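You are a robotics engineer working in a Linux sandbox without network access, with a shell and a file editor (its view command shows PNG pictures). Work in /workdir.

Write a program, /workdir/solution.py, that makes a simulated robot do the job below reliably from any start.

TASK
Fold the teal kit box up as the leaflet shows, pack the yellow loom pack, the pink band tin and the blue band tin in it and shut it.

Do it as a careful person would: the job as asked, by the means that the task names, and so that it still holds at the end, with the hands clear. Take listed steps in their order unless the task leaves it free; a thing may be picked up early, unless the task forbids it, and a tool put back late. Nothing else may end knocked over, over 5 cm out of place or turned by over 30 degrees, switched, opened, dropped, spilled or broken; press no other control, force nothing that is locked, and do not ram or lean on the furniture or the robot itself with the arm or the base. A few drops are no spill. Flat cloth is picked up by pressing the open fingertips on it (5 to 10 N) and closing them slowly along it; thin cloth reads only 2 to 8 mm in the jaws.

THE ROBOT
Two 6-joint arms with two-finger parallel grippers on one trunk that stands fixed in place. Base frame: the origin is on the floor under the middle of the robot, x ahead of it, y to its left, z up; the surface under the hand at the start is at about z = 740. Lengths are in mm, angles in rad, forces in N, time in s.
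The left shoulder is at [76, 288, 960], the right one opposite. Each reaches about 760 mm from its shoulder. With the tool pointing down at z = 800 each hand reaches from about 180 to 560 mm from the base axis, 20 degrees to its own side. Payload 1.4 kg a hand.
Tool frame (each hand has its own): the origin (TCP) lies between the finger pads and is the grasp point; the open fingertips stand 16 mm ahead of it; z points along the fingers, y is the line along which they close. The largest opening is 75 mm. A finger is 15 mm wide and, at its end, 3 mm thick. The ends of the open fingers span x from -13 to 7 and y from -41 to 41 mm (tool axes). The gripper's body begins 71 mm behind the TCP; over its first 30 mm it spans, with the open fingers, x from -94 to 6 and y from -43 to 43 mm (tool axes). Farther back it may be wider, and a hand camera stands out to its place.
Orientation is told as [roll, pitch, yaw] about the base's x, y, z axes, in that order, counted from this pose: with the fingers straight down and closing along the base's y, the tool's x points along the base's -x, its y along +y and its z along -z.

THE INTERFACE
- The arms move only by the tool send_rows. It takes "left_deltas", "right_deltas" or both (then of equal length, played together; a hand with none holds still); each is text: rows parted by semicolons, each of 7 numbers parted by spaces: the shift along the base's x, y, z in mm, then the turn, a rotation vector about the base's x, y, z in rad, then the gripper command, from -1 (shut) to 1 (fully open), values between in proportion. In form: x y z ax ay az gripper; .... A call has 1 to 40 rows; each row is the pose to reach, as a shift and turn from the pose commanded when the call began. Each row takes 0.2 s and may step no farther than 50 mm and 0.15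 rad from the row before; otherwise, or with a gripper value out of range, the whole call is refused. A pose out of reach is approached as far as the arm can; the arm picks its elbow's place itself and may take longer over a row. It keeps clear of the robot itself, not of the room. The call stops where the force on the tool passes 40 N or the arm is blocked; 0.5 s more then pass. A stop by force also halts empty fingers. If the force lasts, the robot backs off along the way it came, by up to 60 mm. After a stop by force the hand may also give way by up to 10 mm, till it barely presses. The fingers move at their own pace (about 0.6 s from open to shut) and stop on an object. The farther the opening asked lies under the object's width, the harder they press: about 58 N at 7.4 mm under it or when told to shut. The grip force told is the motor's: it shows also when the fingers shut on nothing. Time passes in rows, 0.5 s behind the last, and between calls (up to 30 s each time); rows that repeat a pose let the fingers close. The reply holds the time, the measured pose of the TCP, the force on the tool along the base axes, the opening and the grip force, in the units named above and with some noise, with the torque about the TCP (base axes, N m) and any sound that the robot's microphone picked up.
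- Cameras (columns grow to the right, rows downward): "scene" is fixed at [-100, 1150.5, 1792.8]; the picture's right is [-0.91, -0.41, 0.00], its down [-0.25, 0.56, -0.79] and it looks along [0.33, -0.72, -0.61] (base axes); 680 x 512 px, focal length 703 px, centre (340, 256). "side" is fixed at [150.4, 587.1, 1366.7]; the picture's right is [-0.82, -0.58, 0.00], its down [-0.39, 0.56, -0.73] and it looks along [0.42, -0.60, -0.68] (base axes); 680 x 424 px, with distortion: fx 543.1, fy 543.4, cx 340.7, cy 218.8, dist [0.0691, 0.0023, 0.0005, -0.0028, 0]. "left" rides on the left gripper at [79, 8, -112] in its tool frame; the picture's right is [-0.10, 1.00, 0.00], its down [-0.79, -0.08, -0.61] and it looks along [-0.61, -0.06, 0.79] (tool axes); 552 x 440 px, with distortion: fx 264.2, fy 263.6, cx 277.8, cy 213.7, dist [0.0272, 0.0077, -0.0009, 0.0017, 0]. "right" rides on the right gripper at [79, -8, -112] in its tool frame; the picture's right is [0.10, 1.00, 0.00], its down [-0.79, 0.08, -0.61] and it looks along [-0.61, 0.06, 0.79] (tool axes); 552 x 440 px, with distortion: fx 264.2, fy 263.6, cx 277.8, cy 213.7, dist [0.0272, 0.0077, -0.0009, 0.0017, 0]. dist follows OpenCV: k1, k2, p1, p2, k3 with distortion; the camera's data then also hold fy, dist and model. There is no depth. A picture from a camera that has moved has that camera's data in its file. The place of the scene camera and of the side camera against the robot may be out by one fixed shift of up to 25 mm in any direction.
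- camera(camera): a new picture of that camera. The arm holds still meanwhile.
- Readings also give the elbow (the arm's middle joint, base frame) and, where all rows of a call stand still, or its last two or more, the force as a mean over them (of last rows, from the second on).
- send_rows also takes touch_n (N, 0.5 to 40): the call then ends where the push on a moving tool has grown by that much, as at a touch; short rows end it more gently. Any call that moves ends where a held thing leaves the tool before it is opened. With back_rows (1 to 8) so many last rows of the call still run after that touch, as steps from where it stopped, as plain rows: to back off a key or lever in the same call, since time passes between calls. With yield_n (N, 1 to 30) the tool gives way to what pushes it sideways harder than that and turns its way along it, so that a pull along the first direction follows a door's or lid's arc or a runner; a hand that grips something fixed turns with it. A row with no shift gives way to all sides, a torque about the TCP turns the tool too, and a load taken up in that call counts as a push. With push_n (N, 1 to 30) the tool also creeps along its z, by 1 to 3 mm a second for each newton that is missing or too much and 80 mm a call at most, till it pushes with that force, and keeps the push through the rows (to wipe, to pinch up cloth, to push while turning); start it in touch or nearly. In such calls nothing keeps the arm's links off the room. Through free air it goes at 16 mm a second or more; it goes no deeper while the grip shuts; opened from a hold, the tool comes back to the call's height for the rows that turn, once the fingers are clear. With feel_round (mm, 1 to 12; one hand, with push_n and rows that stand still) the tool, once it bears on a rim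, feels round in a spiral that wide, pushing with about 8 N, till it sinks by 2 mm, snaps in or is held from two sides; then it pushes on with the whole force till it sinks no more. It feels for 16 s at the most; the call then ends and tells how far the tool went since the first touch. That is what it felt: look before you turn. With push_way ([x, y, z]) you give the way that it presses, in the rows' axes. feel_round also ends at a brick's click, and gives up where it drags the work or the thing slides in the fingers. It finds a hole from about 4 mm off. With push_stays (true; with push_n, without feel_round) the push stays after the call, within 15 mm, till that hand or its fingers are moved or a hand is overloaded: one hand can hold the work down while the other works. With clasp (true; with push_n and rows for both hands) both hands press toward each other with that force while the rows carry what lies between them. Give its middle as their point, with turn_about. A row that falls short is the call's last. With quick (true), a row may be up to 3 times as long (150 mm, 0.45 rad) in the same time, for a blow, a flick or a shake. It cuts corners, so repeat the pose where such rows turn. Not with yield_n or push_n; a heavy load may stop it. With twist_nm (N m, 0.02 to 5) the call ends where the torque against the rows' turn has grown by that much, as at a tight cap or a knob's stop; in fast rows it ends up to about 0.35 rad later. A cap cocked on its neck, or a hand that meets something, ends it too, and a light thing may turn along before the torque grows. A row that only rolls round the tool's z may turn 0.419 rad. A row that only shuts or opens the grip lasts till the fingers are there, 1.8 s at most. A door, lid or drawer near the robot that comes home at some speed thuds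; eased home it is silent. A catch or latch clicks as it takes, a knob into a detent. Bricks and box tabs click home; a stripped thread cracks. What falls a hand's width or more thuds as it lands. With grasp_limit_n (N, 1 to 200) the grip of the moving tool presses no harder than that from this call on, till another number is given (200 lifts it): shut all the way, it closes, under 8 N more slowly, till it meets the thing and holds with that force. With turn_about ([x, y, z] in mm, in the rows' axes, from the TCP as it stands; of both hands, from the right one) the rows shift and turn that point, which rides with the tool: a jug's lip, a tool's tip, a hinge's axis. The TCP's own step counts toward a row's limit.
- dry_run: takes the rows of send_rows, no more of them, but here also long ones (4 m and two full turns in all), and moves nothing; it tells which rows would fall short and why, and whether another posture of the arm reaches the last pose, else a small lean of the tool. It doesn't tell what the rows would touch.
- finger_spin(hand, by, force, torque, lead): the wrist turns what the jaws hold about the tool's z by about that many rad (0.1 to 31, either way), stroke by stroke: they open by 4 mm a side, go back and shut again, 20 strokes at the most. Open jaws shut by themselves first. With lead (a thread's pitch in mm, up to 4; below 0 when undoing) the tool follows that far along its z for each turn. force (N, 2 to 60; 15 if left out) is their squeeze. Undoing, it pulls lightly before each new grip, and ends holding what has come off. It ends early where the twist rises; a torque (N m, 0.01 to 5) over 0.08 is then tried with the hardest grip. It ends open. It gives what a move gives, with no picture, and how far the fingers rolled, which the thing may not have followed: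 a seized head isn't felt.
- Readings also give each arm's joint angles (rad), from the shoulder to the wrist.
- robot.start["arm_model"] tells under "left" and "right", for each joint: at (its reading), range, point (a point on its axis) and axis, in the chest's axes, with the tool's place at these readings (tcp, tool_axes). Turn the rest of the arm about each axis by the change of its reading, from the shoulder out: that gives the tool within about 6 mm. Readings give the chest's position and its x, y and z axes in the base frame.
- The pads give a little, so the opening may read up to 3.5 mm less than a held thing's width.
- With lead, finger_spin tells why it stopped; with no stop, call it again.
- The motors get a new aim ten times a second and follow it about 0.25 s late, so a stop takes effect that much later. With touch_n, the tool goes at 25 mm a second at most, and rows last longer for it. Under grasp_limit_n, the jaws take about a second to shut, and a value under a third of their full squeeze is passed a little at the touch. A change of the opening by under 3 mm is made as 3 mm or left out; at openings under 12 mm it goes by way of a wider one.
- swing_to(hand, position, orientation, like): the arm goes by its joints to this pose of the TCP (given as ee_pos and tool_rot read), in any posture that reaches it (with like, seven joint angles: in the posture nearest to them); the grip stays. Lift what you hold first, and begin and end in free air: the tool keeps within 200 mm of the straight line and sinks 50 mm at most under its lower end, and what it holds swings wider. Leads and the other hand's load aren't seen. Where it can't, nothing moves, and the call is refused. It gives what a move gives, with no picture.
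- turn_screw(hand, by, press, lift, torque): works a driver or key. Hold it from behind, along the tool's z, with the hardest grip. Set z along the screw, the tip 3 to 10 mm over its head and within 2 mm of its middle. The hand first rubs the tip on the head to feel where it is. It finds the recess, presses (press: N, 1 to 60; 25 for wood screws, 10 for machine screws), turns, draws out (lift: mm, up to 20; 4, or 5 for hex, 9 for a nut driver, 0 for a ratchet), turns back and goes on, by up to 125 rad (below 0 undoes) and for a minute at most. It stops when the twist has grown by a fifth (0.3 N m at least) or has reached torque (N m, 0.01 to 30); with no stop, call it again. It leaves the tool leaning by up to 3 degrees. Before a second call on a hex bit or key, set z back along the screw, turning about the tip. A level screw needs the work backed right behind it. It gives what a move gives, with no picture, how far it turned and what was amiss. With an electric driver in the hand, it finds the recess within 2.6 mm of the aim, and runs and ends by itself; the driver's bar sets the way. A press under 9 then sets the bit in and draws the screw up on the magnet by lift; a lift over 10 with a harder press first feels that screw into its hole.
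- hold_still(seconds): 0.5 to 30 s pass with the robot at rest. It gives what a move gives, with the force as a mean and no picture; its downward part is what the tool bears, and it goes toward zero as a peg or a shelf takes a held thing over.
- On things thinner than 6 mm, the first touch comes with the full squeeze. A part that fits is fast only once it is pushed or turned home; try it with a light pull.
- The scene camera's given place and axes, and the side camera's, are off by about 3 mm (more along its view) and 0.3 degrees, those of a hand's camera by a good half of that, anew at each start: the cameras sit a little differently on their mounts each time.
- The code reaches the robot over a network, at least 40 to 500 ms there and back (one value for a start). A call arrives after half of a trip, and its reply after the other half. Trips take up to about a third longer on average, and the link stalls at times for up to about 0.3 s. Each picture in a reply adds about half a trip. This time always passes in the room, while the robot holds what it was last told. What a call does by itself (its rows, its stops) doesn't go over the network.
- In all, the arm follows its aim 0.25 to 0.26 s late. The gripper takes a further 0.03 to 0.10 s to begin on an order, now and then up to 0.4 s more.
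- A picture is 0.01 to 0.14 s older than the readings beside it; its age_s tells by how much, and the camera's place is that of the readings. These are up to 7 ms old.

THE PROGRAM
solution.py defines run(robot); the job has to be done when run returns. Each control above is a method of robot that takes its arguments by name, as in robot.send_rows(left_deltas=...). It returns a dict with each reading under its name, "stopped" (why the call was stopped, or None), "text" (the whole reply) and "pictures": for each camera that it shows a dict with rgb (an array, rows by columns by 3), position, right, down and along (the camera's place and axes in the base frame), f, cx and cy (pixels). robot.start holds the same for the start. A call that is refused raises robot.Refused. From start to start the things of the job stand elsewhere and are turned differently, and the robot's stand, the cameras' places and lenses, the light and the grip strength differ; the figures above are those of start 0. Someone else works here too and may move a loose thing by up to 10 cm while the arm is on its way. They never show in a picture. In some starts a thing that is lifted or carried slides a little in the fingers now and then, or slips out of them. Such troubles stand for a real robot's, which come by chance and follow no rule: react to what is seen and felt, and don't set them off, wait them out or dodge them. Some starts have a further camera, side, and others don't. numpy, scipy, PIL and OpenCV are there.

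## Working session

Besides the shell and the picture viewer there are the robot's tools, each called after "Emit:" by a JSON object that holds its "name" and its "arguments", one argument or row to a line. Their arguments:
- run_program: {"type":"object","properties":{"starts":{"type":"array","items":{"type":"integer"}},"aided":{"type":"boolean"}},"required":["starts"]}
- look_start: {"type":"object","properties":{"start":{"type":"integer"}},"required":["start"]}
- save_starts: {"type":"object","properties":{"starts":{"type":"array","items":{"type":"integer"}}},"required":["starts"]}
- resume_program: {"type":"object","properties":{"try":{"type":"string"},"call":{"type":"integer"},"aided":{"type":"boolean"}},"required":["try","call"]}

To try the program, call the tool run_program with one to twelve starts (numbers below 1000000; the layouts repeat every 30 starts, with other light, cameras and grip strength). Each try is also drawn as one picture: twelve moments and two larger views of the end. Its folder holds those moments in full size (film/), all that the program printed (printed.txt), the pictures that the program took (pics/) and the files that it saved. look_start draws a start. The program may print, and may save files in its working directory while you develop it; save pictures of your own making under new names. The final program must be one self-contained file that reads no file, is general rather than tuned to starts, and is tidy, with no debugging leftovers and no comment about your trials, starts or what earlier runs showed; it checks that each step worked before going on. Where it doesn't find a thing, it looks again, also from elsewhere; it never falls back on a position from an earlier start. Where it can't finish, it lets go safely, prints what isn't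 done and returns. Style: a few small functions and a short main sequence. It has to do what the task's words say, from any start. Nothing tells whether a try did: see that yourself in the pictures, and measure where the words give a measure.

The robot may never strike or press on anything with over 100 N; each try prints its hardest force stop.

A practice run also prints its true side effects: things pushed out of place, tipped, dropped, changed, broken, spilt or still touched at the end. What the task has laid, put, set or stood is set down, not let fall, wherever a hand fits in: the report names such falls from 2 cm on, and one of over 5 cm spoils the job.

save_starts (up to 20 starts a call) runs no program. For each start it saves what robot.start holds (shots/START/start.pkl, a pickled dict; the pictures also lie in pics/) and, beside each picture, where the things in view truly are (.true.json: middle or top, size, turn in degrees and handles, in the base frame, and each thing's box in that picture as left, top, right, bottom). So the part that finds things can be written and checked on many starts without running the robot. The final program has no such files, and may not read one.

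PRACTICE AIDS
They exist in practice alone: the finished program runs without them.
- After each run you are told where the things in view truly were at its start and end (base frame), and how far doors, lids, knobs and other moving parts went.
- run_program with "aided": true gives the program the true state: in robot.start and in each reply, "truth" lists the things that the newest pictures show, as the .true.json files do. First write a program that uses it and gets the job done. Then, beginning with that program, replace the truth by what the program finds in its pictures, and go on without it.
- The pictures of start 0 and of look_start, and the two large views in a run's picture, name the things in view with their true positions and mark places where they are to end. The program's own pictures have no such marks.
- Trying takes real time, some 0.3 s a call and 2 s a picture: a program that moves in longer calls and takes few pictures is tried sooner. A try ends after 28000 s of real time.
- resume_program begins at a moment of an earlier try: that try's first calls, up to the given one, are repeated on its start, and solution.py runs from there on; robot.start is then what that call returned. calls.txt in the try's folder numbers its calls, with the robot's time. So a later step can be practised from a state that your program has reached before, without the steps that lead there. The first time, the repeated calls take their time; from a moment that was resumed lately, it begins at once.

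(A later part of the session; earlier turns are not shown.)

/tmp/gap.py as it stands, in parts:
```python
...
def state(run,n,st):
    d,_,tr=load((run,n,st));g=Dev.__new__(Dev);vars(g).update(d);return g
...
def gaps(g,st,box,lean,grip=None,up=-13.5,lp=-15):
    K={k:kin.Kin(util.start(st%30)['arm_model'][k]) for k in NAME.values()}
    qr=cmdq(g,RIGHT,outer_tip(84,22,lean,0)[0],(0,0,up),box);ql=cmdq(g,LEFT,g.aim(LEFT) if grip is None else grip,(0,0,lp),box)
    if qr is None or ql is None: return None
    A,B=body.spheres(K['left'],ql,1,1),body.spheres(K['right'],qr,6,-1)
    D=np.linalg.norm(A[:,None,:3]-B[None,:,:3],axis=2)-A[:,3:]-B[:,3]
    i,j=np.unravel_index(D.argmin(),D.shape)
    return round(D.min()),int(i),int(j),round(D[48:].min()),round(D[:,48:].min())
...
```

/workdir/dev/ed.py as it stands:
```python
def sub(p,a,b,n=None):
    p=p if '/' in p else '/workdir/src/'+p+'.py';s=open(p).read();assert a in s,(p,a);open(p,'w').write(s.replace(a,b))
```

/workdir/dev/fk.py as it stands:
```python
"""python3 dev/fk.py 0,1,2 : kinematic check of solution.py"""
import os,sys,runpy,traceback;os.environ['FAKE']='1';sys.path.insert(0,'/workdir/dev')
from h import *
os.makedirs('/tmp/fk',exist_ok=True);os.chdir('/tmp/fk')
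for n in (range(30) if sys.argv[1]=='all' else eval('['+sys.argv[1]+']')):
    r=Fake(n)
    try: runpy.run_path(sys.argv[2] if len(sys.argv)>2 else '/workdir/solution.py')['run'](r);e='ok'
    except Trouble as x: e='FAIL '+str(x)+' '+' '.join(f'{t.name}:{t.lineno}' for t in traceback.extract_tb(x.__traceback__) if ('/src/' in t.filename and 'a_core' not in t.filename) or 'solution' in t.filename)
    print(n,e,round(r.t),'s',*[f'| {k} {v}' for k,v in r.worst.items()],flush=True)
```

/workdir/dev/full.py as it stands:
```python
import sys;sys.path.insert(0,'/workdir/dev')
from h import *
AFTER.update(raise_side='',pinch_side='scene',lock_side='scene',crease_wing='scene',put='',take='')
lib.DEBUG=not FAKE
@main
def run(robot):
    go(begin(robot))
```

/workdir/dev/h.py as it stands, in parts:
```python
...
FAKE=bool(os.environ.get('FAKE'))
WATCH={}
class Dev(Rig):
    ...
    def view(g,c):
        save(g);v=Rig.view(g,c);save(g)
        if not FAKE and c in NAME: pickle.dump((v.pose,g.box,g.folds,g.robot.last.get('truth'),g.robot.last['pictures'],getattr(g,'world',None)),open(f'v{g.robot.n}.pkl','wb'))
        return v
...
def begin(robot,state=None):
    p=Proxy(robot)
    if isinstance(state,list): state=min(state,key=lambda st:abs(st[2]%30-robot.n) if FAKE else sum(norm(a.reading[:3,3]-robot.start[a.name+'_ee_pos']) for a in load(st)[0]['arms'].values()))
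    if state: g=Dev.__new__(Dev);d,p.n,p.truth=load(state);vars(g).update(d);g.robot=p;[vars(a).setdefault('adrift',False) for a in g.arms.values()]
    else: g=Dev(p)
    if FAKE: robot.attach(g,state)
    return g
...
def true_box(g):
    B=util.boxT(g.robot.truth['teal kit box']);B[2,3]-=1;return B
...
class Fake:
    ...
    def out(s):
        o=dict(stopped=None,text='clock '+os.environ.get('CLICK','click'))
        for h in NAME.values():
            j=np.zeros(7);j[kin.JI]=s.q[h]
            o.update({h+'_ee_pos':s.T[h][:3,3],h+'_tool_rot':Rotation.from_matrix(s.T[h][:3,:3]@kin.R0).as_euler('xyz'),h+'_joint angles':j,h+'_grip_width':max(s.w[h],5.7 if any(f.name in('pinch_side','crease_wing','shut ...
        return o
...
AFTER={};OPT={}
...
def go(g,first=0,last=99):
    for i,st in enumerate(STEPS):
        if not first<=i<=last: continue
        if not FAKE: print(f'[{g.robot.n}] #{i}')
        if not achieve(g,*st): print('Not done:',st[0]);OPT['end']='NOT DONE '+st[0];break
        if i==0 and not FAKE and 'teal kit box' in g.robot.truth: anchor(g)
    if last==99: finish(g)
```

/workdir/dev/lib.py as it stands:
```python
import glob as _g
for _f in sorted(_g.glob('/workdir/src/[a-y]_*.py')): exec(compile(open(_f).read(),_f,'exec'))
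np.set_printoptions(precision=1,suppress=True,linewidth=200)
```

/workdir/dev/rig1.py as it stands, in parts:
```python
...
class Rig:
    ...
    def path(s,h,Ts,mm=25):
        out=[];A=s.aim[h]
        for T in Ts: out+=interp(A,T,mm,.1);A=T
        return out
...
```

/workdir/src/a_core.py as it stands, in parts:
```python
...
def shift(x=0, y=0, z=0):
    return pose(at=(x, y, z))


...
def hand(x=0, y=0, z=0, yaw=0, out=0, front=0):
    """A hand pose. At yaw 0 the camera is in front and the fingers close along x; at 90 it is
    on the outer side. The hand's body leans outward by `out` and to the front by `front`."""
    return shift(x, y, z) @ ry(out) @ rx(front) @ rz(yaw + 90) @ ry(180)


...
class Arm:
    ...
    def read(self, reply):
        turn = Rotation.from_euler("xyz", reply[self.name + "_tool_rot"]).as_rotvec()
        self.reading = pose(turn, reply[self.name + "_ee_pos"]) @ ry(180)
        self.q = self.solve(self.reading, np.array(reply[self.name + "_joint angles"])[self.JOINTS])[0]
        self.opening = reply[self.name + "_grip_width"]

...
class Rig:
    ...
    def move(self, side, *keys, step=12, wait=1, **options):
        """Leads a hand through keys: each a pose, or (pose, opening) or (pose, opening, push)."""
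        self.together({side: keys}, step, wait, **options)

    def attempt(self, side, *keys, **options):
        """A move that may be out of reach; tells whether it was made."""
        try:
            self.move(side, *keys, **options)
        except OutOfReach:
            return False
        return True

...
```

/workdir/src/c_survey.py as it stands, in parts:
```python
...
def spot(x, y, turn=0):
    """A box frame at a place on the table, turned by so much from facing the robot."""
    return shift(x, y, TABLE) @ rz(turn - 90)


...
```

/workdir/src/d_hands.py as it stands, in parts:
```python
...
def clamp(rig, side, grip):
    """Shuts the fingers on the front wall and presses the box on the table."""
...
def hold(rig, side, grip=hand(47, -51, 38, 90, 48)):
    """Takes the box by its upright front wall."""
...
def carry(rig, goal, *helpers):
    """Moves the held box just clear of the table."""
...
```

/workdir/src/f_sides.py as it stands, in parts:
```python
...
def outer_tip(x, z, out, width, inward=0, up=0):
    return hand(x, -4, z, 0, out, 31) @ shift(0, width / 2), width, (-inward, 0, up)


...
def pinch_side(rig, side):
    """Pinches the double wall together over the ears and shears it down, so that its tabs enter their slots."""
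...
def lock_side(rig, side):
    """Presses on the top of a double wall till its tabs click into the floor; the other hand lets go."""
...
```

View /workdir/pics/a.png

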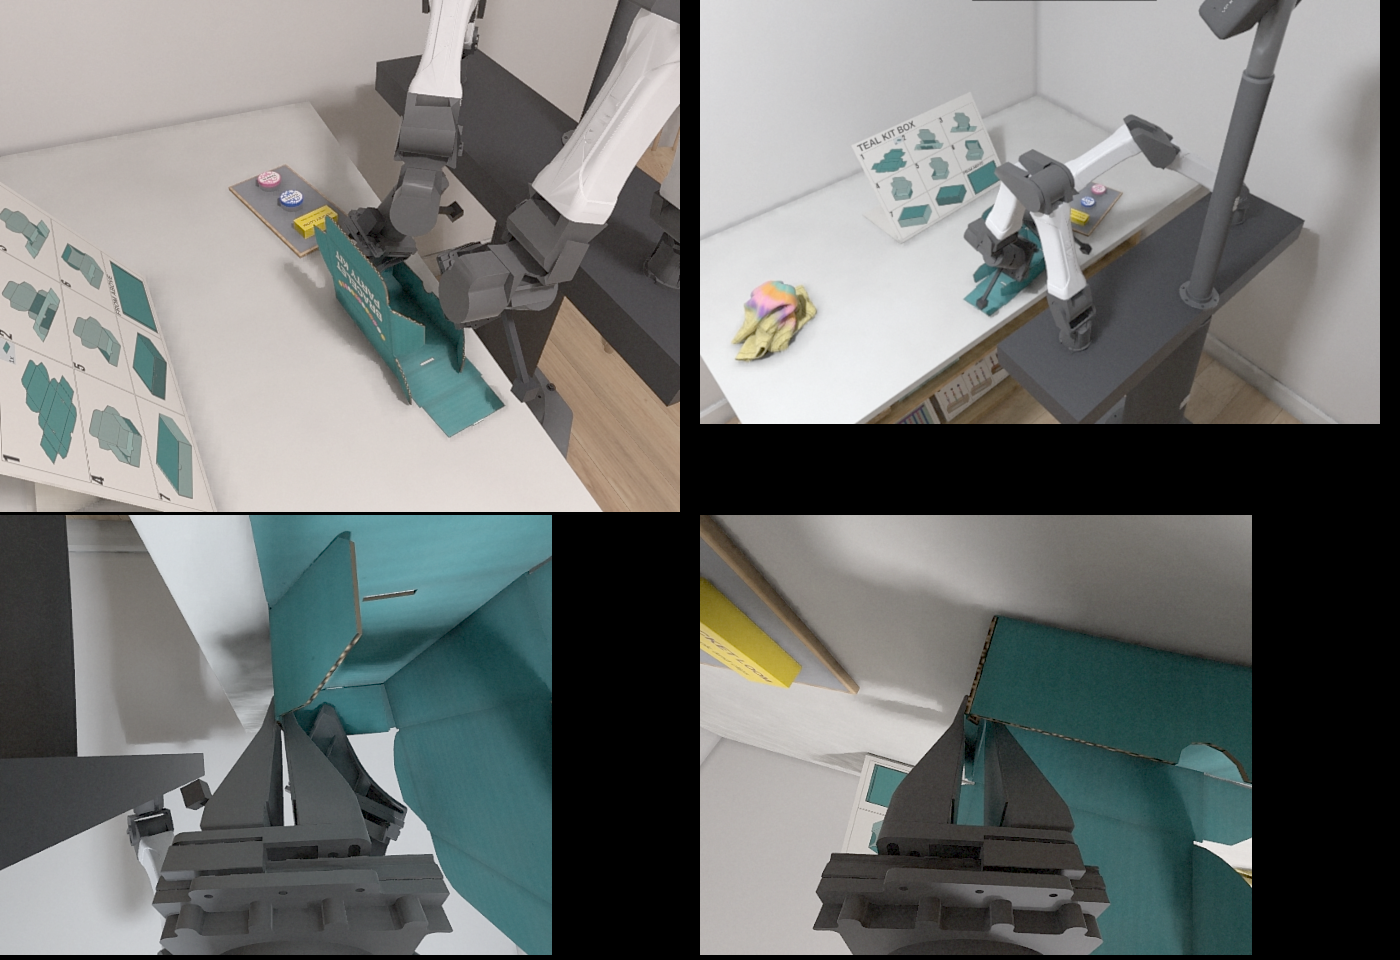

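```bash
cd /workdir && cat > /tmp/gap2.py <<'E'
import sys;sys.path.insert(0,'/tmp')
from gap import *
for run,st,n in [(153,401,307),(142,283,269),(144,291,369),(151,334,283),(151,335,286),(151,338,266)]:
    g=state(run,n,st);print(run,st,g.box[:2,3])
    for gr in (None,(48,-51,41,90,59),(55,-51,42,90,59),(58,-51,43,90,57),(60,-51,43,90,59)):
        G=None if gr is None else hand(*gr)
        for lp in (-15,-5):
            r=[gaps(g,st,g.box,l,G,lp=lp) for l in (-16,-24,-28,-32)]
            print('  ',gr,lp,[x and x[0] for x in r],r[2],end='')
        print()
E
python3 /tmp/gap2.py; for f in runs/1[34]*/log.txt runs/15*/log.txt; do awk -v f=$f '/> pinch_side/{s=$NF;c=0;p=1} /heard: click/{if(p)c=1} /> lock_side|Trying/{if(p){print s,c,($0~/Trying/?"T":"")};p=0}' $f; done | sort | uniq -c
```

```text
153 401 [385. 160.]
   None -15 [74, 46, 32, 19] (32, 35, 40, 63, 48)   None -5 [66, 40, 28, 16] (28, 35, 40, 66, 31)
   (48, -51, 41, 90, 59) -15 [95, 67, 54, 41] (54, 34, 40, 87, 65)   (48, -51, 41, 90, 59) -5 [87, 63, 51, 35] (51, 34, 40, 89, 51)
   (55, -51, 42, 90, 59) -15 [101, 74, 61, 47] (61, 34, 40, 95, 70)   (55, -51, 42, 90, 59) -5 [93, 70, 57, 41] (57, 34, 51, 97, 57)
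   (58, -51, 43, 90, 57) -15 [100, 73, 60, 47] (60, 34, 40, 94, 68)   (58, -51, 43, 90, 57) -5 [95, 69, 55, 38] (55, 34, 51, 96, 55)
   (60, -51, 43, 90, 59) -15 [106, 79, 66, 52] (66, 34, 40, 101, 73)   (60, -51, 43, 90, 59) -5 [97, 75, 61, 44] (61, 34, 51, 103, 61)
142 283 [383. 114.]
   None -15 [69, 41, 27, 13] (27, 36, 40, 60, 51)   None -5 [57, 30, 18, 7] (18, 36, 40, 60, 29)
   (48, -51, 41, 90, 59) -15 [89, 60, 47, 33] (47, 36, 40, 79, 66)   (48, -51, 41, 90, 59) -5 [80, 52, 40, 28] (40, 35, 40, 79, 47)
   (55, -51, 42, 90, 59) -15 [95, 67, 53, 39] (53, 36, 40, 85, 70)   (55, -51, 42, 90, 59) -5 [86, 60, 47, 35] (47, 35, 40, 85, 53)
   (58, -51, 43, 90, 57) -15 [93, 65, 52, 38] (52, 36, 40, 84, 68)   (58, -51, 43, 90, 57) -5 [85, 59, 46, 35] (46, 35, 40, 85, 50)
   (60, -51, 43, 90, 59) -15 [99, 71, 57, 44] (57, 36, 40, 89, 73)   (60, -51, 43, 90, 59) -5 [91, 65, 52, 40] (52, 35, 40, 90, 56)
144 291 [385. 160.]
   None -15 [78, 50, 36, None] (36, 36, 40, 68, 49)   None -5 [72, 45, 33, None] (33, 36, 40, 70, 34)
   (48, -51, 41, 90, 59) -15 [92, 64, 50, None] (50, 36, 40, 82, 62)   (48, -51, 41, 90, 59) -5 [84, 61, 48, None] (48, 35, 51, 84, 48)
   (55, -51, 42, 90, 59) -15 [98, 71, 57, None] (57, 36, 40, 89, 66)   (55, -51, 42, 90, 59) -5 [90, 68, 53, None] (53, 35, 51, 91, 53)
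   (58, -51, 43, 90, 57) -15 [97, 70, 56, None] (56, 36, 40, 88, 64)   (58, -51, 43, 90, 57) -5 [93, 67, 51, None] (51, 35, 51, 91, 51)
   (60, -51, 43, 90, 59) -15 [103, 75, 62, None] (62, 36, 40, 94, 70)   (60, -51, 43, 90, 59) -5 [95, 73, 57, None] (57, 35, 51, 96, 57)
151 334 [382. 137.]
   None -15 [71, 43, 30, 17] (30, 35, 40, 60, 49)   None -5 [62, 35, 23, 12] (23, 35, 40, 63, 31)
   (48, -51, 41, 90, 59) -15 [92, 65, 51, 38] (51, 35, 40, 83, 67)   (48, -51, 41, 90, 59) -5 [79, 58, 47, 36] (47, 35, 40, 85, 52)
   (55, -51, 42, 90, 59) -15 [99, 71, 57, 44] (57, 35, 40, 90, 71)   (55, -51, 42, 90, 59) -5 [85, 64, 54, 41] (54, 35, 40, 92, 57)
   (58, -51, 43, 90, 57) -15 [98, 70, 56, 44] (56, 35, 40, 89, 68)   (58, -51, 43, 90, 57) -5 [87, 66, 53, 39] (53, 35, 40, 91, 55)
   (60, -51, 43, 90, 59) -15 [103, 76, 62, 49] (62, 35, 40, 95, 74)   (60, -51, 43, 90, 59) -5 [89, 69, 59, 45] (59, 0, 29, 97, 61)
151 335 [416. 145.]
   None -15 [72, 45, 31, None] (31, 35, 40, 60, 50)   None -5 [64, 37, 25, None] (25, 35, 40, 64, 31)
   (48, -51, 41, 90, 59) -15 [96, 68, 54, None] (54, 35, 40, 85, 68)   (48, -51, 41, 90, 59) -5 [89, 63, 50, None] (50, 35, 40, 87, 52)
   (55, -51, 42, 90, 59) -15 [102, 74, 61, None] (61, 35, 40, 92, 73)   (55, -51, 42, 90, 59) -5 [96, 70, 57, None] (57, 35, 40, 95, 57)
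   (58, -51, 43, 90, 57) -15 [101, 73, 60, None] (60, 35, 40, 92, 70)   (58, -51, 43, 90, 57) -5 [95, 69, 55, None] (55, 34, 51, 94, 55)
   (60, -51, 43, 90, 59) -15 [107, 79, 65, None] (65, 35, 40, 98, 76)   (60, -51, 43, 90, 59) -5 [100, 75, 61, None] (61, 34, 51, 100, 61)
151 338 [384.  82.]
   None -15 [91, 63, 49, 36] (49, 35, 40, 80, 71)   None -5 [78, 51, 38, 26] (38, 35, 40, 80, 50)
   (48, -51, 41, 90, 59) -15 [107, 80, 66, 52] (66, 35, 40, 100, 84)   (48, -51, 41, 90, 59) -5 [90, 70, 57, 45] (57, 34, 40, 100, 66)
   (55, -51, 42, 90, 59) -15 [113, 86, 72, 58] (72, 35, 40, 106, 88)   (55, -51, 42, 90, 59) -5 [96, 77, 64, 52] (64, 34, 40, 106, 71)
   (58, -51, 43, 90, 57) -15 [112, 84, 71, 57] (71, 35, 40, 104, 86)   (58, -51, 43, 90, 57) -5 [99, 76, 63, 51] (63, 34, 40, 105, 69)
   (60, -51, 43, 90, 59) -15 [117, 90, 76, 63] (76, 35, 40, 110, 91)   (60, -51, 43, 90, 59) -5 [101, 81, 69, 57] (69, 34, 40, 110, 75)
      4 -1 0 T
     59 -1 1 
      1 1 0 
      4 1 0 T
     61 1 1 
```

```bash
cd /workdir && python3 - <<'E'
import sys;sys.path.insert(0,'dev')
from ed import sub
sub('f_sides','''    """Pinches the double wall together over the ears and shears it down, so that its tabs enter their slots."""
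''','''    """Pinches the double wall together over the ears."""
''')
sub('f_sides','''        carry(rig, spot(385, 160, 8), side)
    lean = -16
    rig.move(side, outer_tip(84, 22, lean, 0, up=-5), step=6, wait=2)
    for farther in (-24, -28, -32) if side == RIGHT else ():
''','''        carry(rig, spot(385, 160, 8), side)


def shear_side(rig, side):
    """Leans the pinching hand inward: that draws the inner wall down, so that its tabs enter their slots.
    If they don't click, the holding hand lies low to make room for more."""
    lean = -16
    rig.move(side, outer_tip(84, 22, lean, 0, up=-5), step=6, wait=2)
    if "click" not in rig.heard:
        rig.move(-side, (rig.aim(-side), 16, FREE), LOW_GRIP, wait=0)
        clamp(rig, -side, LOW_GRIP)
    for farther in (-24, -28, -32):
''')
sub('y_main','''    pinch_side(rig, side)
''','''    pinch_side(rig, side)
    shear_side(rig, side)
''')
sub('y_main','hold(rig, LEFT, hand(48, -51, 41, 90, 59))','hold(rig, LEFT, LOW_GRIP)')
sub('d_hands','''READY = (190, -25, 110, 50, 25, 12)
''','''READY = (190, -25, 110, 50, 25, 12)
LOW_GRIP = hand(48, -51, 41, 90, 59)
''')
E
sed -i "s/('pinch_side','crease_wing','shut_lid')/('pinch_side','crease_wing','shut_lid')/" dev/h.py
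sed -i "s/pinch_side='scene'/pinch_side='',shear_side='scene'/" dev/full.py
cat > solution.py <<'E'
import sys;sys.path.insert(0,'/workdir/dev')
from h import *
AFTER.update(raise_side='',pinch_side='',shear_side='scene',lock_side='scene',raise_side_again='')
WATCH.update(shear_side='scene side',clamp='')
lib.DEBUG=not FAKE
@main
def run(robot):
    g=begin(robot,(153,307,401))
    if not FAKE:
        for a in g.arms.values(): a.read(robot.start)
    shear_side(g,RIGHT);lock_side(g,RIGHT)
    go(g,6,6)
E
CLICK=no python3 dev/fk.py 11; python3 dev/fk.py 11
```

```text
11 FAIL a side wall sprang open run:11 shear_side:120 19 s | shear_side:112r wrist61 | shear_side:115r wrist61
11 ok 107 s | shear_side:107l wrist42 | shear_side:115l wrist42 | lock_side:128l wrist66 | lock_side:129l wrist61 | lift_off:31l wrist61
```

Emit:
{"name": "resume_program", "arguments": {
  "try": "152_start401",
  "call": 279,
  "aided": true
}}

```text
start 401: the program ran to its end; ended at 350 s after 26 calls; force stops 0; side effects: kit box front is still touched; picture: runs/155_start401/film.png
truly, at the start (base frame, mm): teal kit box middle [436.0, 145.0, 741.0], turned -78.0 degrees; yellow loom pack middle [427.0, -85.0, 760.0], turned 16.0 degrees; teal kit box inside top [439.0, 146.0, 742.0], turned -78.0 degrees; pink band tin middle [468.0, -229.0, 758.0], turned 16.0 degrees; blue band tin middle [447.0, -157.0, 759.0], turned 16.0 degrees; teal kit box front wall middle [362.0, 129.0, 741.0], turned to 0.0 degrees (shut 90.0, open 0.0); teal kit box left front ear middle [340.0, 232.0, 741.0], turned to -0.0 degrees (shut 90.0, open 0.0); teal kit box right front ear middle [385.0, 26.0, 741.0], turned to -0.0 degrees (shut 90.0, open 0.0); teal kit box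 left outer wall middle [412.0, 253.0, 741.0], turned to -0.0 degrees (shut 90.0, open 0.0); teal kit box right outer wall middle [459.0, 36.0, 741.0], turned to 0.0 degrees (shut 90.0, open 0.0); teal kit box left wall top middle [406.0, 280.0, 741.0], turned to -0.0 degrees (shut 90.0, open 0.0); teal kit box right wall top middle [465.0, 10.0, 741.0], turned to -0.1 degrees (shut 90.0, open 0.0); teal kit box left inner wall middle [400.0, 306.0, 741.0], turned to -0.0 degrees (shut 90.0, open 0.0); teal kit box back wall middle [510.0, 161.0, 741.0], turned to -0.0 degrees (shut 90.0, open 0.0); teal kit box right inner wall middle [471.0, -16.0, 741.0], turned to -0.0 degrees (shut 90.0, open 0.0); teal kit box left back ear middle [486.0, 264.0, 741.0], turned to 0.0 degrees (shut 90.0, open 0.0)
truly, at the end (base frame, mm): teal kit box middle [387.0, 168.0, 741.0], turned -82.0 degrees; yellow loom pack middle [425.0, -85.0, 758.0], turned 16.0 degrees; teal kit box inside top [391.0, 169.0, 742.0], turned -82.0 degrees; pink band tin middle [467.0, -229.0, 757.0], turned 16.0 degrees; blue band tin middle [446.0, -157.0, 757.0], turned 16.0 degrees; teal kit box front wall middle [336.0, 161.0, 766.0], turned to 89.0 degrees (shut 90.0, open 0.0); teal kit box left front ear middle [334.0, 264.0, 765.0], turned to 34.1 degrees (shut 90.0, open 0.0); teal kit box left outer wall middle [372.0, 278.0, 741.0], turned to 0.8 degrees (shut 90.0, open 0.0); teal kit box left wall top middle [368.0, 305.0, 742.0], turned to 0.9 degrees (shut 90.0, open 0.0); teal kit box back wall middle [441.0, 176.0, 766.0], turned to 82.2 degrees (shut 90.0, open 0.0); teal kit box left lid wing middle [427.0, 267.0, 843.0], turned to 38.0 degrees (shut 90.0, open 0.0); teal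 kit box left back ear middle [430.0, 280.0, 764.0], turned to -11.6 degrees (shut 90.0, open 0.0); teal kit box left inner wall middle [364.0, 332.0, 743.0], turned to 0.7 degrees (shut 90.0, open 0.0); teal kit box lid middle [451.0, 177.0, 840.0], turned to 0.1 degrees (shut 90.0, open 0.0); teal kit box right front ear middle [369.0, 82.0, 765.0], turned to 89.4 degrees (shut 90.0, open 0.0); teal kit box right inner wall middle [399.0, 75.0, 794.0], turned to 69.3 degrees (shut 90.0, open 0.0)
truly, parts that move: teal kit box front wall turns from 90 (shut) to 0 (open) degrees: 0 at the start, 0 to 89 on the way, 89 at the end; teal kit box left front ear turns from 90 (shut) to 0 (open) degrees: -0 at the start, -0 to 34.1 on the way, 34.1 at the end; teal kit box right front ear turns from 90 (shut) to 0 (open) degrees: -0 at the start, -0 to 89.9 on the way, 89.4 at the end; teal kit box left outer wall turns from 90 (shut) to 0 (open) degrees: -0 at the start, -0 to 1.2 on the way, 0.8 at the end; teal kit box right outer wall turns from 90 (shut) to 0 (open) degrees: 0 at the start, 0 to 90.6 on the way, 52.1 at the end; teal kit box left wall top turns from 90 (shut) to 0 (open) degrees: -0 at the start, -0 to 0.9 on the way, 0.9 at the end; teal kit box right wall top turns from 90 (shut) to 0 (open) degrees: -0.1 at the start, -0.1 to 70.6 on the way, 37.1 at the end; teal kit box left inner wall turns from 90 (shut) to 0 (open) degrees: -0 at the start, -0 to 0.7 on the way, 0.7 at the end
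Trouble a side wall sprang open run:11 shear_side:120
```

```bash
cd /workdir && cut -c1-260 runs/155_start401/log.txt
```

```text
[307] > shear_side 1
[309] shear_side:107 r aim [84. -4. 22.] at [81.2 -5.  23.9] F [ 1.6  0.7 -3.1] w 10.4
[311] box [-1.  0.  1.] 2 tilt 1 bw=82 fw=89 lfe=34 rbe=90 rfe=90 riw=111 row=90 rwt=69
[313] shear_side:109 l aim [ 48. -51.  41.] at [ 46.7 -51.7  41.6] F [ 1.1 -0.3  1.1] w 16.1
[315] box [-9.  0.  2.] 2 tilt 1 bw=82 fw=89 lfe=34 rbe=90 rfe=90 riw=116 row=90 rwt=64
[317] clamp:90 l aim [ 48. -51.  41.] at [ 46.8 -53.3  41.3] F [ 0.9 -0.1  0.8] w 1.5
[319] clamp:93 l aim [ 48. -51.  41.] at [ 49.1 -52.6  38.7] F [  0.6  -0.2 -13.5] w 1.4
[321] clamp:94 l aim [ 48.  -52.6  41. ] at [ 49.  -52.7  38.8] F [  0.8  -0.3 -13.3] w 1.4
[323] shear_side:112 r aim [84. -4. 22.] at [72.  -6.6 20.4] F [  1.7   1.7 -10.3] w 13.4
[325] box [-12.   2.   0.] 1 tilt 0 bw=82 fw=89 lfe=34 rbe=90 rfe=90 riw=110 row=90 rwt=71
   ! dry right hand would fall short: row 1, 2, 3 (row 1: the arm would meet the other arm; short by 6.0 mm and 0.052 rad; no clear posture reaches the last pose from here; it does with the tool turned by [0.14, 0.227, -0.017] rad about the base axes)
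[328] shear_side:115 r aim [84.  -4.  68.9] at [84.3 -3.6 68.5] F [ 0.2 -0.1  0.3] w 25.8
[330] box [-11.   2.   0.] 1 tilt 0 bw=82 fw=89 lfe=34 rbe=87 rfe=89 riw=69 row=52 rwt=37
agreeing 149 {'row': 49} [333] box [ 5. -1.  0.] 0 tilt 0 bw=82 fw=89 lbe=-12 lfe=34 llw=38 rfe=89 riw=69
Traceback (most recent call last):
  File "/workdir/dev/h.py", line 160, in run
    try: f(robot);e=OPT.get('end','finished')
         ~^^^^^^^
  File "solution.py", line 11, in run
    shear_side(g,RIGHT);lock_side(g,RIGHT)
    ~~~~~~~~~~^^^^^^^^^
  File "/workdir/dev/h.py", line 133, in w
    r=f(g,*a,**k)
  File "/workdir/src/f_sides.py", line 120, in shear_side
    raise Trouble("a side wall sprang open")
lib.Trouble: a side wall sprang open
```

```bash
cd /workdir && cat > dev/shear_exp.py <<'E'
import sys;sys.path.insert(0,'/workdir/dev')
from h import *
def st(g,msg,s=RIGHT):
    if FAKE: return
    T=g.tip(s);lean=np.degrees(np.arctan2(T[2,1],abs(T[0,1])))
    G=g.robot.last.get(NAME[s]+'_finger_force')
    A={}
    for c in('scene','left'):
        g.view(c);A.update(g.robot.A)
        if 'rwt' in A and 'riw' in A and 'bw' in A: break
    B=inv(g.box)@g.world@true_box(g)
    print(msg,'at',T[:3,3].round(1),f'lean {lean:.0f} w {g.arms[s].opening} G {G} box',B[:3,3].round(),*[f'{k}={A[k]:.1f}' for k in('bw','row','rwt','riw') if k in A])
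def trial(g,z,leans,up,first=12,s=RIGHT,y=0):
    print('--- z',z,'up',up,'y',y)
    Y=shift(0,y)
    def o(*a,**k): t=outer_tip(*a,**k);return (Y@t[0],*t[1:])
    g.move(s,o(87,z,0,14),step=8,wait=0)
    g.move(s,o(87,z,4,12,up=0.5),o(86.5,z,first,0,up=0.5),o(84,z,0,0,up=-2),step=6,wait=2);st(g,'0')
    for l in leans:
        if not g.attempt(s,o(84,z,l,0,up=up),step=6,wait=2): break
        st(g,l)
        if 'click' in g.heard: return True
def start(robot):
    g=begin(robot,(153,307,401));g.heard=''
    if not FAKE:
        for a in g.arms.values(): a.read(robot.start)
    return g
E
cat > solution.py <<'E'
import sys;sys.path.insert(0,'/workdir/dev')
from shear_exp import *
@main
def run(robot):
    g=start(robot)
    for z,leans,up in ((22,(-8,-16),-20),(12,(-8,-16),-5),(32,(-8,-16,-20),-5),(40,(-8,-16,-20),-5)):
        if trial(g,z,leans,up): break
E
CLICK=no python3 dev/fk.py 11
```

```text
--- z 22 up -20 y 0
--- z 12 up -5 y 0
--- z 32 up -5 y 0
--- z 40 up -5 y 0
11 ok 31 s
```

Emit:
{"name": "resume_program", "arguments": {
  "try": "152_start401",
  "call": 279,
  "aided": true
}}

```text
start 401: the program ran to its end; ended at 369 s after 50 calls; force stops 0; side effects: kit box front is still touched; kit box right side is still touched; kit box right inner is still touched; picture: runs/156_start401/film.png
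truly, at the start (base frame, mm): teal kit box middle [436.0, 145.0, 741.0], turned -78.0 degrees; yellow loom pack middle [427.0, -85.0, 760.0], turned 16.0 degrees; teal kit box inside top [439.0, 146.0, 742.0], turned -78.0 degrees; pink band tin middle [468.0, -229.0, 758.0], turned 16.0 degrees; blue band tin middle [447.0, -157.0, 759.0], turned 16.0 degrees; teal kit box front wall middle [362.0, 129.0, 741.0], turned to 0.0 degrees (shut 90.0, open 0.0); teal kit box left front ear middle [340.0, 232.0, 741.0], turned to -0.0 degrees (shut 90.0, open 0.0); teal kit box right front ear middle [385.0, 26.0, 741.0], turned to -0.0 degrees (shut 90.0, open 0.0); teal kit box left outer wall middle [412.0, 253.0, 741.0], turned to -0.0 degrees (shut 90.0, open 0.0); teal kit box right outer wall middle [459.0, 36.0, 741.0], turned to 0.0 degrees (shut 90.0, open 0.0); teal kit box left wall top middle [406.0, 280.0, 741.0], turned to -0.0 degrees (shut 90.0, open 0.0); teal kit box right wall top middle [465.0, 10.0, 741.0], turned to -0.1 degrees (shut 90.0, open 0.0); teal kit box left inner wall middle [400.0, 306.0, 741.0], turned to -0.0 degrees (shut 90.0, open 0.0); teal kit box back wall middle [510.0, 161.0, 741.0], turned to -0.0 degrees (shut 90.0, open 0.0); teal kit box right inner wall middle [471.0, -16.0, 741.0], turned to -0.0 degrees (shut 90.0, open 0.0); teal kit box left back ear middle [486.0, 264.0, 741.0], turned to 0.0 degrees (shut 90.0, open 0.0)
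truly, at the end (base frame, mm): teal kit box middle [395.0, 157.0, 741.0], turned -82.0 degrees; yellow loom pack middle [425.0, -85.0, 758.0], turned 16.0 degrees; teal kit box inside top [399.0, 158.0, 742.0], turned -82.0 degrees; pink band tin middle [467.0, -229.0, 757.0], turned 16.0 degrees; blue band tin middle [446.0, -157.0, 757.0], turned 16.0 degrees; teal kit box right wall top middle [407.0, 75.0, 792.0], turned to 75.6 degrees (shut 90.0, open 0.0); teal kit box right front ear middle [377.0, 71.0, 766.0], turned to 90.0 degrees (shut 90.0, open 0.0); teal kit box right inner wall middle [407.0, 77.0, 768.0], turned to 104.8 degrees (shut 90.0, open 0.0); teal kit box right outer wall middle [407.0, 73.0, 766.0], turned to 90.5 degrees (shut 90.0, open 0.0); teal kit box left front ear middle [341.0, 252.0, 765.0], turned to 34.2 degrees (shut 90.0, open 0.0); teal kit box right back ear middle [439.0, 79.0, 767.0], turned to 90.1 degrees (shut 90.0, open 0.0); teal kit box front wall middle [343.0, 150.0, 766.0], turned to 87.0 degrees (shut 90.0, open 0.0); teal kit box left outer wall middle [379.0, 267.0, 741.0], turned to 1.0 degrees (shut 90.0, open 0.0); teal kit box right lid wing middle [472.0, 72.0, 842.0], turned to 0.1 degrees (shut 90.0, open 0.0); teal kit box left wall top middle [376.0, 294.0, 742.0], turned to 0.9 degrees (shut 90.0, open 0.0); teal kit box back wall middle [449.0, 165.0, 766.0], turned to 82.6 degrees (shut 90.0, open 0.0)
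truly, parts that move: teal kit box front wall turns from 90 (shut) to 0 (open) degrees: 0 at the start, 0 to 88.8 on the way, 87 at the end; teal kit box left front ear turns from 90 (shut) to 0 (open) degrees: -0 at the start, -0 to 34.2 on the way, 34.2 at the end; teal kit box right front ear turns from 90 (shut) to 0 (open) degrees: -0 at the start, -0 to 90 on the way, 90 at the end; teal kit box left outer wall turns from 90 (shut) to 0 (open) degrees: -0 at the start, -0 to 4.3 on the way, 1 at the end; teal kit box right outer wall turns from 90 (shut) to 0 (open) degrees: 0 at the start, 0 to 90.6 on the way, 90.5 at the end; teal kit box left wall top turns from 90 (shut) to 0 (open) degrees: -0 at the start, -0 to 0.9 on the way, 0.9 at the end; teal kit box right wall top turns from 90 (shut) to 0 (open) degrees: -0.1 at the start, -0.1 to 76.8 on the way, 75.6 at the end; teal kit box left inner wall turns from 90 (shut) to 0 (open) degrees: -0 at the start, -0 to -0 on the way, -0 at the end
finished
```

```bash
cd /workdir && cut -c1-200 runs/156_start401/log.txt
```

```text
--- z 22 up -20 y 0
0 at [84.1 -7.9 20.1] lean 0 w 5.5 G 54.9 box [2. 2. 0.] bw=81.9 row=90.3 rwt=58.7 riw=121.1
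-8 at [ 83.6 -13.   16.9] lean -5 w 6.4 G 55.3 box [2. 2. 0.] bw=82.0 row=90.5 rwt=60.9 riw=119.0
-16 at [ 84.1 -12.4  16.6] lean -12 w 11.1 G 54.5 box [2. 2. 0.] bw=82.1 row=90.6 rwt=76.5 riw=104.0
--- z 12 up -5 y 0
0 at [86.4 -9.9  7.4] lean -0 w 5.6 G 39.8 box [6. 1. 0.] bw=82.2 row=90.2 rwt=66.4 riw=113.7
-8 at [84.2 -7.1 10.3] lean -6 w 6.6 G 46.3 box [3. 5. 2.] bw=82.2 row=90.5 rwt=67.8 riw=112.3
-16 at [82.5 -3.2 19.9] lean -12 w 9.0 G 54.9 box [1. 9. 7.] bw=82.3 row=90.6 rwt=74.1 riw=106.3
--- z 32 up -5 y 0
0 at [84.1 -7.3 28.3] lean 0 w 5.5 G 55.2 box [2. 7. 0.] bw=82.4 row=90.3 rwt=58.9 riw=120.9
-8 at [82.7 -6.4 28.5] lean -6 w 6.4 G 55.2 box [2. 8. 0.] bw=82.4 row=90.5 rwt=59.6 riw=120.1
-16 at [82.8 -6.2 30.8] lean -13 w 9.8 G 55.1 box [1. 8. 1.] bw=82.5 row=90.5 rwt=73.5 riw=106.8
-20 at [83.2 -6.4 31. ] lean -17 w 11.2 G 55.1 box [1. 8. 2.] bw=82.5 row=90.5 rwt=76.8 riw=103.6
--- z 40 up -5 y 0
0 at [82.3 -6.5 37.1] lean 0 w 5.3 G 55.1 box [1. 8. 0.] bw=82.5 row=90.3 rwt=57.1 riw=122.6
-8 at [81.4 -7.1 36.7] lean -6 w 6.2 G 55.5 box [1. 8. 0.] bw=82.5 row=90.5 rwt=60.5 riw=119.3
-16 at [81.9 -6.8 36.3] lean -13 w 8.7 G 55.2 box [1. 8. 0.] bw=82.5 row=90.5 rwt=74.1 riw=106.2
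-20 at [82.1 -6.9 36.6] lean -17 w 9.7 G 55.0 box [1. 8. 0.] bw=82.6 row=90.5 rwt=75.6 riw=104.8
```

```bash
cd /workdir && cat > solution.py <<'E'
import sys;sys.path.insert(0,'/workdir/dev')
from shear_exp import *
o=outer_tip
def seq(g,name,*keys,**k):
    print('---',name)
    g.move(RIGHT,o(87,22,-3,14),step=8,wait=2);st(g,'open')
    for key in keys:
        if 'click' in g.heard: return
        if not g.attempt(RIGHT,key,step=6,wait=2): return
        st(g,'')
@main
def run(robot):
    g=start(robot)
    seq(g,'slow standard',o(87,22,4,12,up=.5),o(86.5,22,12,0,up=.5),o(85,22,6,0,up=-1),o(84,22,0,0,up=-2),o(84,22,-16,0,up=-5))
    seq(g,'flat',o(86,22,0,0),o(84,22,-16,0,up=-5))
    seq(g,'inward',o(86,22,-6,0),o(84,22,-16,0,up=-5),o(84,22,-20,0,up=-13))
    seq(g,'far out',o(87,22,12,17,up=.5),o(86.5,22,20,0,up=.5),o(84,22,0,0,up=-2),o(84,22,-16,0,up=-5))
E
CLICK=no python3 dev/fk.py 11
```

```text
--- slow standard
--- flat
--- inward
--- far out
11 ok 30 s
```

Emit:
{"name": "resume_program", "arguments": {
  "try": "152_start401",
  "call": 279,
  "aided": true
}}

```text
start 401: the program ran to its end; ended at 368 s after 54 calls; force stops 0; side effects: kit box front is still touched; kit box right side is still touched; kit box right inner is still touched; picture: runs/157_start401/film.png
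truly, at the start (base frame, mm): teal kit box middle [436.0, 145.0, 741.0], turned -78.0 degrees; yellow loom pack middle [427.0, -85.0, 760.0], turned 16.0 degrees; teal kit box inside top [439.0, 146.0, 742.0], turned -78.0 degrees; pink band tin middle [468.0, -229.0, 758.0], turned 16.0 degrees; blue band tin middle [447.0, -157.0, 759.0], turned 16.0 degrees; teal kit box front wall middle [362.0, 129.0, 741.0], turned to 0.0 degrees (shut 90.0, open 0.0); teal kit box left front ear middle [340.0, 232.0, 741.0], turned to -0.0 degrees (shut 90.0, open 0.0); teal kit box right front ear middle [385.0, 26.0, 741.0], turned to -0.0 degrees (shut 90.0, open 0.0); teal kit box left outer wall middle [412.0, 253.0, 741.0], turned to -0.0 degrees (shut 90.0, open 0.0); teal kit box right outer wall middle [459.0, 36.0, 741.0], turned to 0.0 degrees (shut 90.0, open 0.0); teal kit box left wall top middle [406.0, 280.0, 741.0], turned to -0.0 degrees (shut 90.0, open 0.0); teal kit box right wall top middle [465.0, 10.0, 741.0], turned to -0.1 degrees (shut 90.0, open 0.0); teal kit box left inner wall middle [400.0, 306.0, 741.0], turned to -0.0 degrees (shut 90.0, open 0.0); teal kit box back wall middle [510.0, 161.0, 741.0], turned to -0.0 degrees (shut 90.0, open 0.0); teal kit box right inner wall middle [471.0, -16.0, 741.0], turned to -0.0 degrees (shut 90.0, open 0.0); teal kit box left back ear middle [486.0, 264.0, 741.0], turned to 0.0 degrees (shut 90.0, open 0.0)
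truly, at the end (base frame, mm): teal kit box middle [393.0, 159.0, 742.0], turned -81.0 degrees; yellow loom pack middle [425.0, -85.0, 758.0], turned 16.0 degrees; teal kit box inside top [397.0, 159.0, 743.0], turned -81.0 degrees; pink band tin middle [467.0, -229.0, 757.0], turned 16.0 degrees; blue band tin middle [446.0, -157.0, 757.0], turned 16.0 degrees; teal kit box right front ear middle [377.0, 72.0, 768.0], turned to 89.9 degrees (shut 90.0, open 0.0); teal kit box right inner wall middle [406.0, 79.0, 771.0], turned to 111.0 degrees (shut 90.0, open 0.0); teal kit box right outer wall middle [406.0, 75.0, 769.0], turned to 90.5 degrees (shut 90.0, open 0.0); teal kit box right wall top middle [406.0, 77.0, 795.0], turned to 69.2 degrees (shut 90.0, open 0.0); teal kit box left front ear middle [339.0, 253.0, 764.0], turned to 34.1 degrees (shut 90.0, open 0.0); teal kit box right back ear middle [438.0, 82.0, 770.0], turned to 90.0 degrees (shut 90.0, open 0.0); teal kit box front wall middle [342.0, 151.0, 767.0], turned to 88.3 degrees (shut 90.0, open 0.0); teal kit box left outer wall middle [376.0, 268.0, 741.0], turned to 0.9 degrees (shut 90.0, open 0.0); teal kit box left wall top middle [372.0, 295.0, 741.0], turned to 0.9 degrees (shut 90.0, open 0.0); teal kit box right lid wing middle [471.0, 75.0, 845.0], turned to 0.1 degrees (shut 90.0, open 0.0); teal kit box back wall middle [447.0, 167.0, 767.0], turned to 82.4 degrees (shut 90.0, open 0.0)
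truly, parts that move: teal kit box front wall turns from 90 (shut) to 0 (open) degrees: 0 at the start, 0 to 89.1 on the way, 88.3 at the end; teal kit box left front ear turns from 90 (shut) to 0 (open) degrees: -0 at the start, -0 to 34.1 on the way, 34.1 at the end; teal kit box right front ear turns from 90 (shut) to 0 (open) degrees: -0 at the start, -0 to 90 on the way, 89.9 at the end; teal kit box left outer wall turns from 90 (shut) to 0 (open) degrees: -0 at the start, -0 to 3.4 on the way, 0.9 at the end; teal kit box right outer wall turns from 90 (shut) to 0 (open) degrees: 0 at the start, 0 to 90.6 on the way, 90.5 at the end; teal kit box left wall top turns from 90 (shut) to 0 (open) degrees: -0 at the start, -0 to 0.9 on the way, 0.9 at the end; teal kit box right wall top turns from 90 (shut) to 0 (open) degrees: -0.1 at the start, -0.1 to 72.8 on the way, 69.2 at the end; teal kit box left inner wall turns from 90 (shut) to 0 (open) degrees: -0 at the start, -0 to -0 on the way, -0 at the end
finished
```

```bash
cd /workdir && cut -c1-200 runs/157_start401/log.txt
```

```text
--- slow standard
open at [79.3 -7.1 19.3] lean -3 w 13.9 G 0.0 box [-1.  0.  0.] bw=81.9 row=89.5 rwt=59.5 riw=110.8
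 at [80.4 -5.  21.5] lean 5 w 12.2 G 0.1 box [-1.  0.  0.] bw=81.9 row=89.5 rwt=59.9 riw=111.7
 at [83.1 -5.7 23.8] lean 10 w 9.7 G 55.0 box [3. 1. 2.] bw=81.9 row=90.0 rwt=53.7 riw=120.8
 at [84.4 -6.  22.7] lean 4 w 6.6 G 54.5 box [3. 1. 1.] bw=81.9 row=90.1 rwt=59.8 riw=119.9
 at [84.3 -6.5 21.6] lean 0 w 5.5 G 55.1 box [3. 1. 0.] bw=81.9 row=90.1 rwt=61.3 riw=118.6
 at [83.  -4.5 26.3] lean -13 w 9.9 G 54.6 box [2. 3. 3.] bw=82.0 row=90.6 rwt=72.1 riw=108.2
--- flat
open at [79.9 -4.  19.6] lean -2 w 14.1 G 0.6 box [1. 2. 0.] bw=82.1 row=89.5 rwt=57.1 riw=112.3
 at [83.4 -3.4 19.7] lean 1 w 6.0 G 8.6 box [1. 2. 0.] bw=82.1 row=90.2 rwt=59.4 riw=120.4
 at [83.3 -5.5 21.2] lean -13 w 11.1 G 55.1 box [-0.  3.  1.] bw=82.1 row=90.6 rwt=63.6 riw=116.4
--- inward
open at [80.  -5.  17.9] lean -3 w 15.3 G 0.2 box [-0.  3.  0.] bw=82.1 row=89.5 rwt=57.1 riw=111.8
 at [80.9 -4.4 21.9] lean -4 w 5.7 G 55.0 box [0. 4. 2.] bw=82.1 row=90.5 rwt=59.1 riw=120.7
 at [80.9 -4.5 27.1] lean -13 w 9.2 G 54.9 box [-1.  5.  5.] bw=82.1 row=90.6 rwt=68.0 riw=112.2
 at [80.6 -6.3 23.4] lean -16 w 11.8 G 54.7 box [-2.  5.  4.] bw=82.3 row=90.6 rwt=72.7 riw=107.6
--- far out
open at [78.6 -5.7 21.2] lean -2 w 13.9 G 1.1 box [-2.  4.  0.] bw=82.3 row=89.5 rwt=58.2 riw=111.6
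 at [77.  -3.9 24.8] lean 13 w 16.8 G 0.4 box [-2.  4.  0.] bw=82.3 row=88.9 rwt=56.1 riw=105.3
 at [79.1 -5.3 25.7] lean 19 w 13.9 G 55.3 box [0. 5. 2.] bw=82.3 row=89.7 rwt=43.2 riw=122.7
 at [82.3 -5.6 24. ] lean 0 w 5.3 G 55.1 box [0. 5. 0.] bw=82.3 row=90.5 rwt=54.7 riw=124.8
 at [81.  -4.3 26.2] lean -13 w 9.9 G 55.1 box [-2.  6.  1.] bw=82.4 row=90.5 rwt=69.2 riw=111.0
```

```bash
cd /workdir && cat > solution.py <<'E'
import sys;sys.path.insert(0,'/workdir/dev')
from shear_exp import *
o=outer_tip
def seq(g,name,*keys,**k):
    if 'click' in g.heard: return
    print('---',name)
    g.move(RIGHT,o(87,22,-3,14),step=8,wait=2);st(g,'open')
    for key in keys:
        if 'click' in g.heard: return
        if not g.attempt(RIGHT,key,step=6,wait=2): return
        st(g,'')
@main
def run(robot):
    g=start(robot)
    for out,w in ((8,15),(13,18),(18,21)):
        seq(g,f'rest {out}',o(87,22,out,w,up=.5),o(86.5,22,out,0,up=.5),o(85,22,out/2,0,up=-1),o(84,22,0,0,up=-2),o(84,22,-16,0,up=-5))
E
CLICK=no python3 dev/fk.py 11
```

```text
--- rest 8
--- rest 13
--- rest 18
11 ok 28 s
```

Emit:
{"name": "resume_program", "arguments": {
  "try": "152_start401",
  "call": 279,
  "aided": true
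}}

```text
start 401: the program ran to its end; ended at 366 s after 54 calls; force stops 0; side effects: kit box front is still touched; kit box right side is still touched; kit box right inner is still touched; picture: runs/158_start401/film.png
truly, at the start (base frame, mm): teal kit box middle [436.0, 145.0, 741.0], turned -78.0 degrees; yellow loom pack middle [427.0, -85.0, 760.0], turned 16.0 degrees; teal kit box inside top [439.0, 146.0, 742.0], turned -78.0 degrees; pink band tin middle [468.0, -229.0, 758.0], turned 16.0 degrees; blue band tin middle [447.0, -157.0, 759.0], turned 16.0 degrees; teal kit box front wall middle [362.0, 129.0, 741.0], turned to 0.0 degrees (shut 90.0, open 0.0); teal kit box left front ear middle [340.0, 232.0, 741.0], turned to -0.0 degrees (shut 90.0, open 0.0); teal kit box right front ear middle [385.0, 26.0, 741.0], turned to -0.0 degrees (shut 90.0, open 0.0); teal kit box left outer wall middle [412.0, 253.0, 741.0], turned to -0.0 degrees (shut 90.0, open 0.0); teal kit box right outer wall middle [459.0, 36.0, 741.0], turned to 0.0 degrees (shut 90.0, open 0.0); teal kit box left wall top middle [406.0, 280.0, 741.0], turned to -0.0 degrees (shut 90.0, open 0.0); teal kit box right wall top middle [465.0, 10.0, 741.0], turned to -0.1 degrees (shut 90.0, open 0.0); teal kit box left inner wall middle [400.0, 306.0, 741.0], turned to -0.0 degrees (shut 90.0, open 0.0); teal kit box back wall middle [510.0, 161.0, 741.0], turned to -0.0 degrees (shut 90.0, open 0.0); teal kit box right inner wall middle [471.0, -16.0, 741.0], turned to -0.0 degrees (shut 90.0, open 0.0); teal kit box left back ear middle [486.0, 264.0, 741.0], turned to 0.0 degrees (shut 90.0, open 0.0)
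truly, at the end (base frame, mm): teal kit box middle [392.0, 157.0, 743.0], turned -81.0 degrees; yellow loom pack middle [425.0, -85.0, 758.0], turned 16.0 degrees; teal kit box inside top [396.0, 157.0, 744.0], turned -81.0 degrees; pink band tin middle [467.0, -229.0, 757.0], turned 16.0 degrees; blue band tin middle [446.0, -157.0, 757.0], turned 16.0 degrees; teal kit box right front ear middle [375.0, 70.0, 769.0], turned to 90.0 degrees (shut 90.0, open 0.0); teal kit box right inner wall middle [404.0, 77.0, 770.0], turned to 93.3 degrees (shut 90.0, open 0.0); teal kit box right outer wall middle [405.0, 73.0, 770.0], turned to 90.5 degrees (shut 90.0, open 0.0); teal kit box right wall top middle [405.0, 76.0, 795.0], turned to 87.3 degrees (shut 90.0, open 0.0); teal kit box left front ear middle [338.0, 252.0, 764.0], turned to 34.1 degrees (shut 90.0, open 0.0); teal kit box right back ear middle [436.0, 80.0, 770.0], turned to 90.1 degrees (shut 90.0, open 0.0); teal kit box front wall middle [341.0, 149.0, 767.0], turned to 87.9 degrees (shut 90.0, open 0.0); teal kit box left outer wall middle [376.0, 266.0, 741.0], turned to 1.2 degrees (shut 90.0, open 0.0); teal kit box left wall top middle [371.0, 293.0, 741.0], turned to 0.9 degrees (shut 90.0, open 0.0); teal kit box right lid wing middle [468.0, 73.0, 846.0], turned to 0.1 degrees (shut 90.0, open 0.0); teal kit box back wall middle [446.0, 165.0, 768.0], turned to 83.2 degrees (shut 90.0, open 0.0)
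truly, parts that move: teal kit box front wall turns from 90 (shut) to 0 (open) degrees: 0 at the start, 0 to 89.2 on the way, 87.9 at the end; teal kit box left front ear turns from 90 (shut) to 0 (open) degrees: -0 at the start, -0 to 34.1 on the way, 34.1 at the end; teal kit box right front ear turns from 90 (shut) to 0 (open) degrees: -0 at the start, -0 to 90 on the way, 90 at the end; teal kit box left outer wall turns from 90 (shut) to 0 (open) degrees: -0 at the start, -0 to 1.9 on the way, 1.2 at the end; teal kit box right outer wall turns from 90 (shut) to 0 (open) degrees: 0 at the start, 0 to 90.6 on the way, 90.5 at the end; teal kit box left wall top turns from 90 (shut) to 0 (open) degrees: -0 at the start, -0 to 0.9 on the way, 0.9 at the end; teal kit box right wall top turns from 90 (shut) to 0 (open) degrees: -0.1 at the start, -0.1 to 87.3 on the way, 87.3 at the end; teal kit box left inner wall turns from 90 (shut) to 0 (open) degrees: -0 at the start, -0 to -0 on the way, -0 at the end
finished
```

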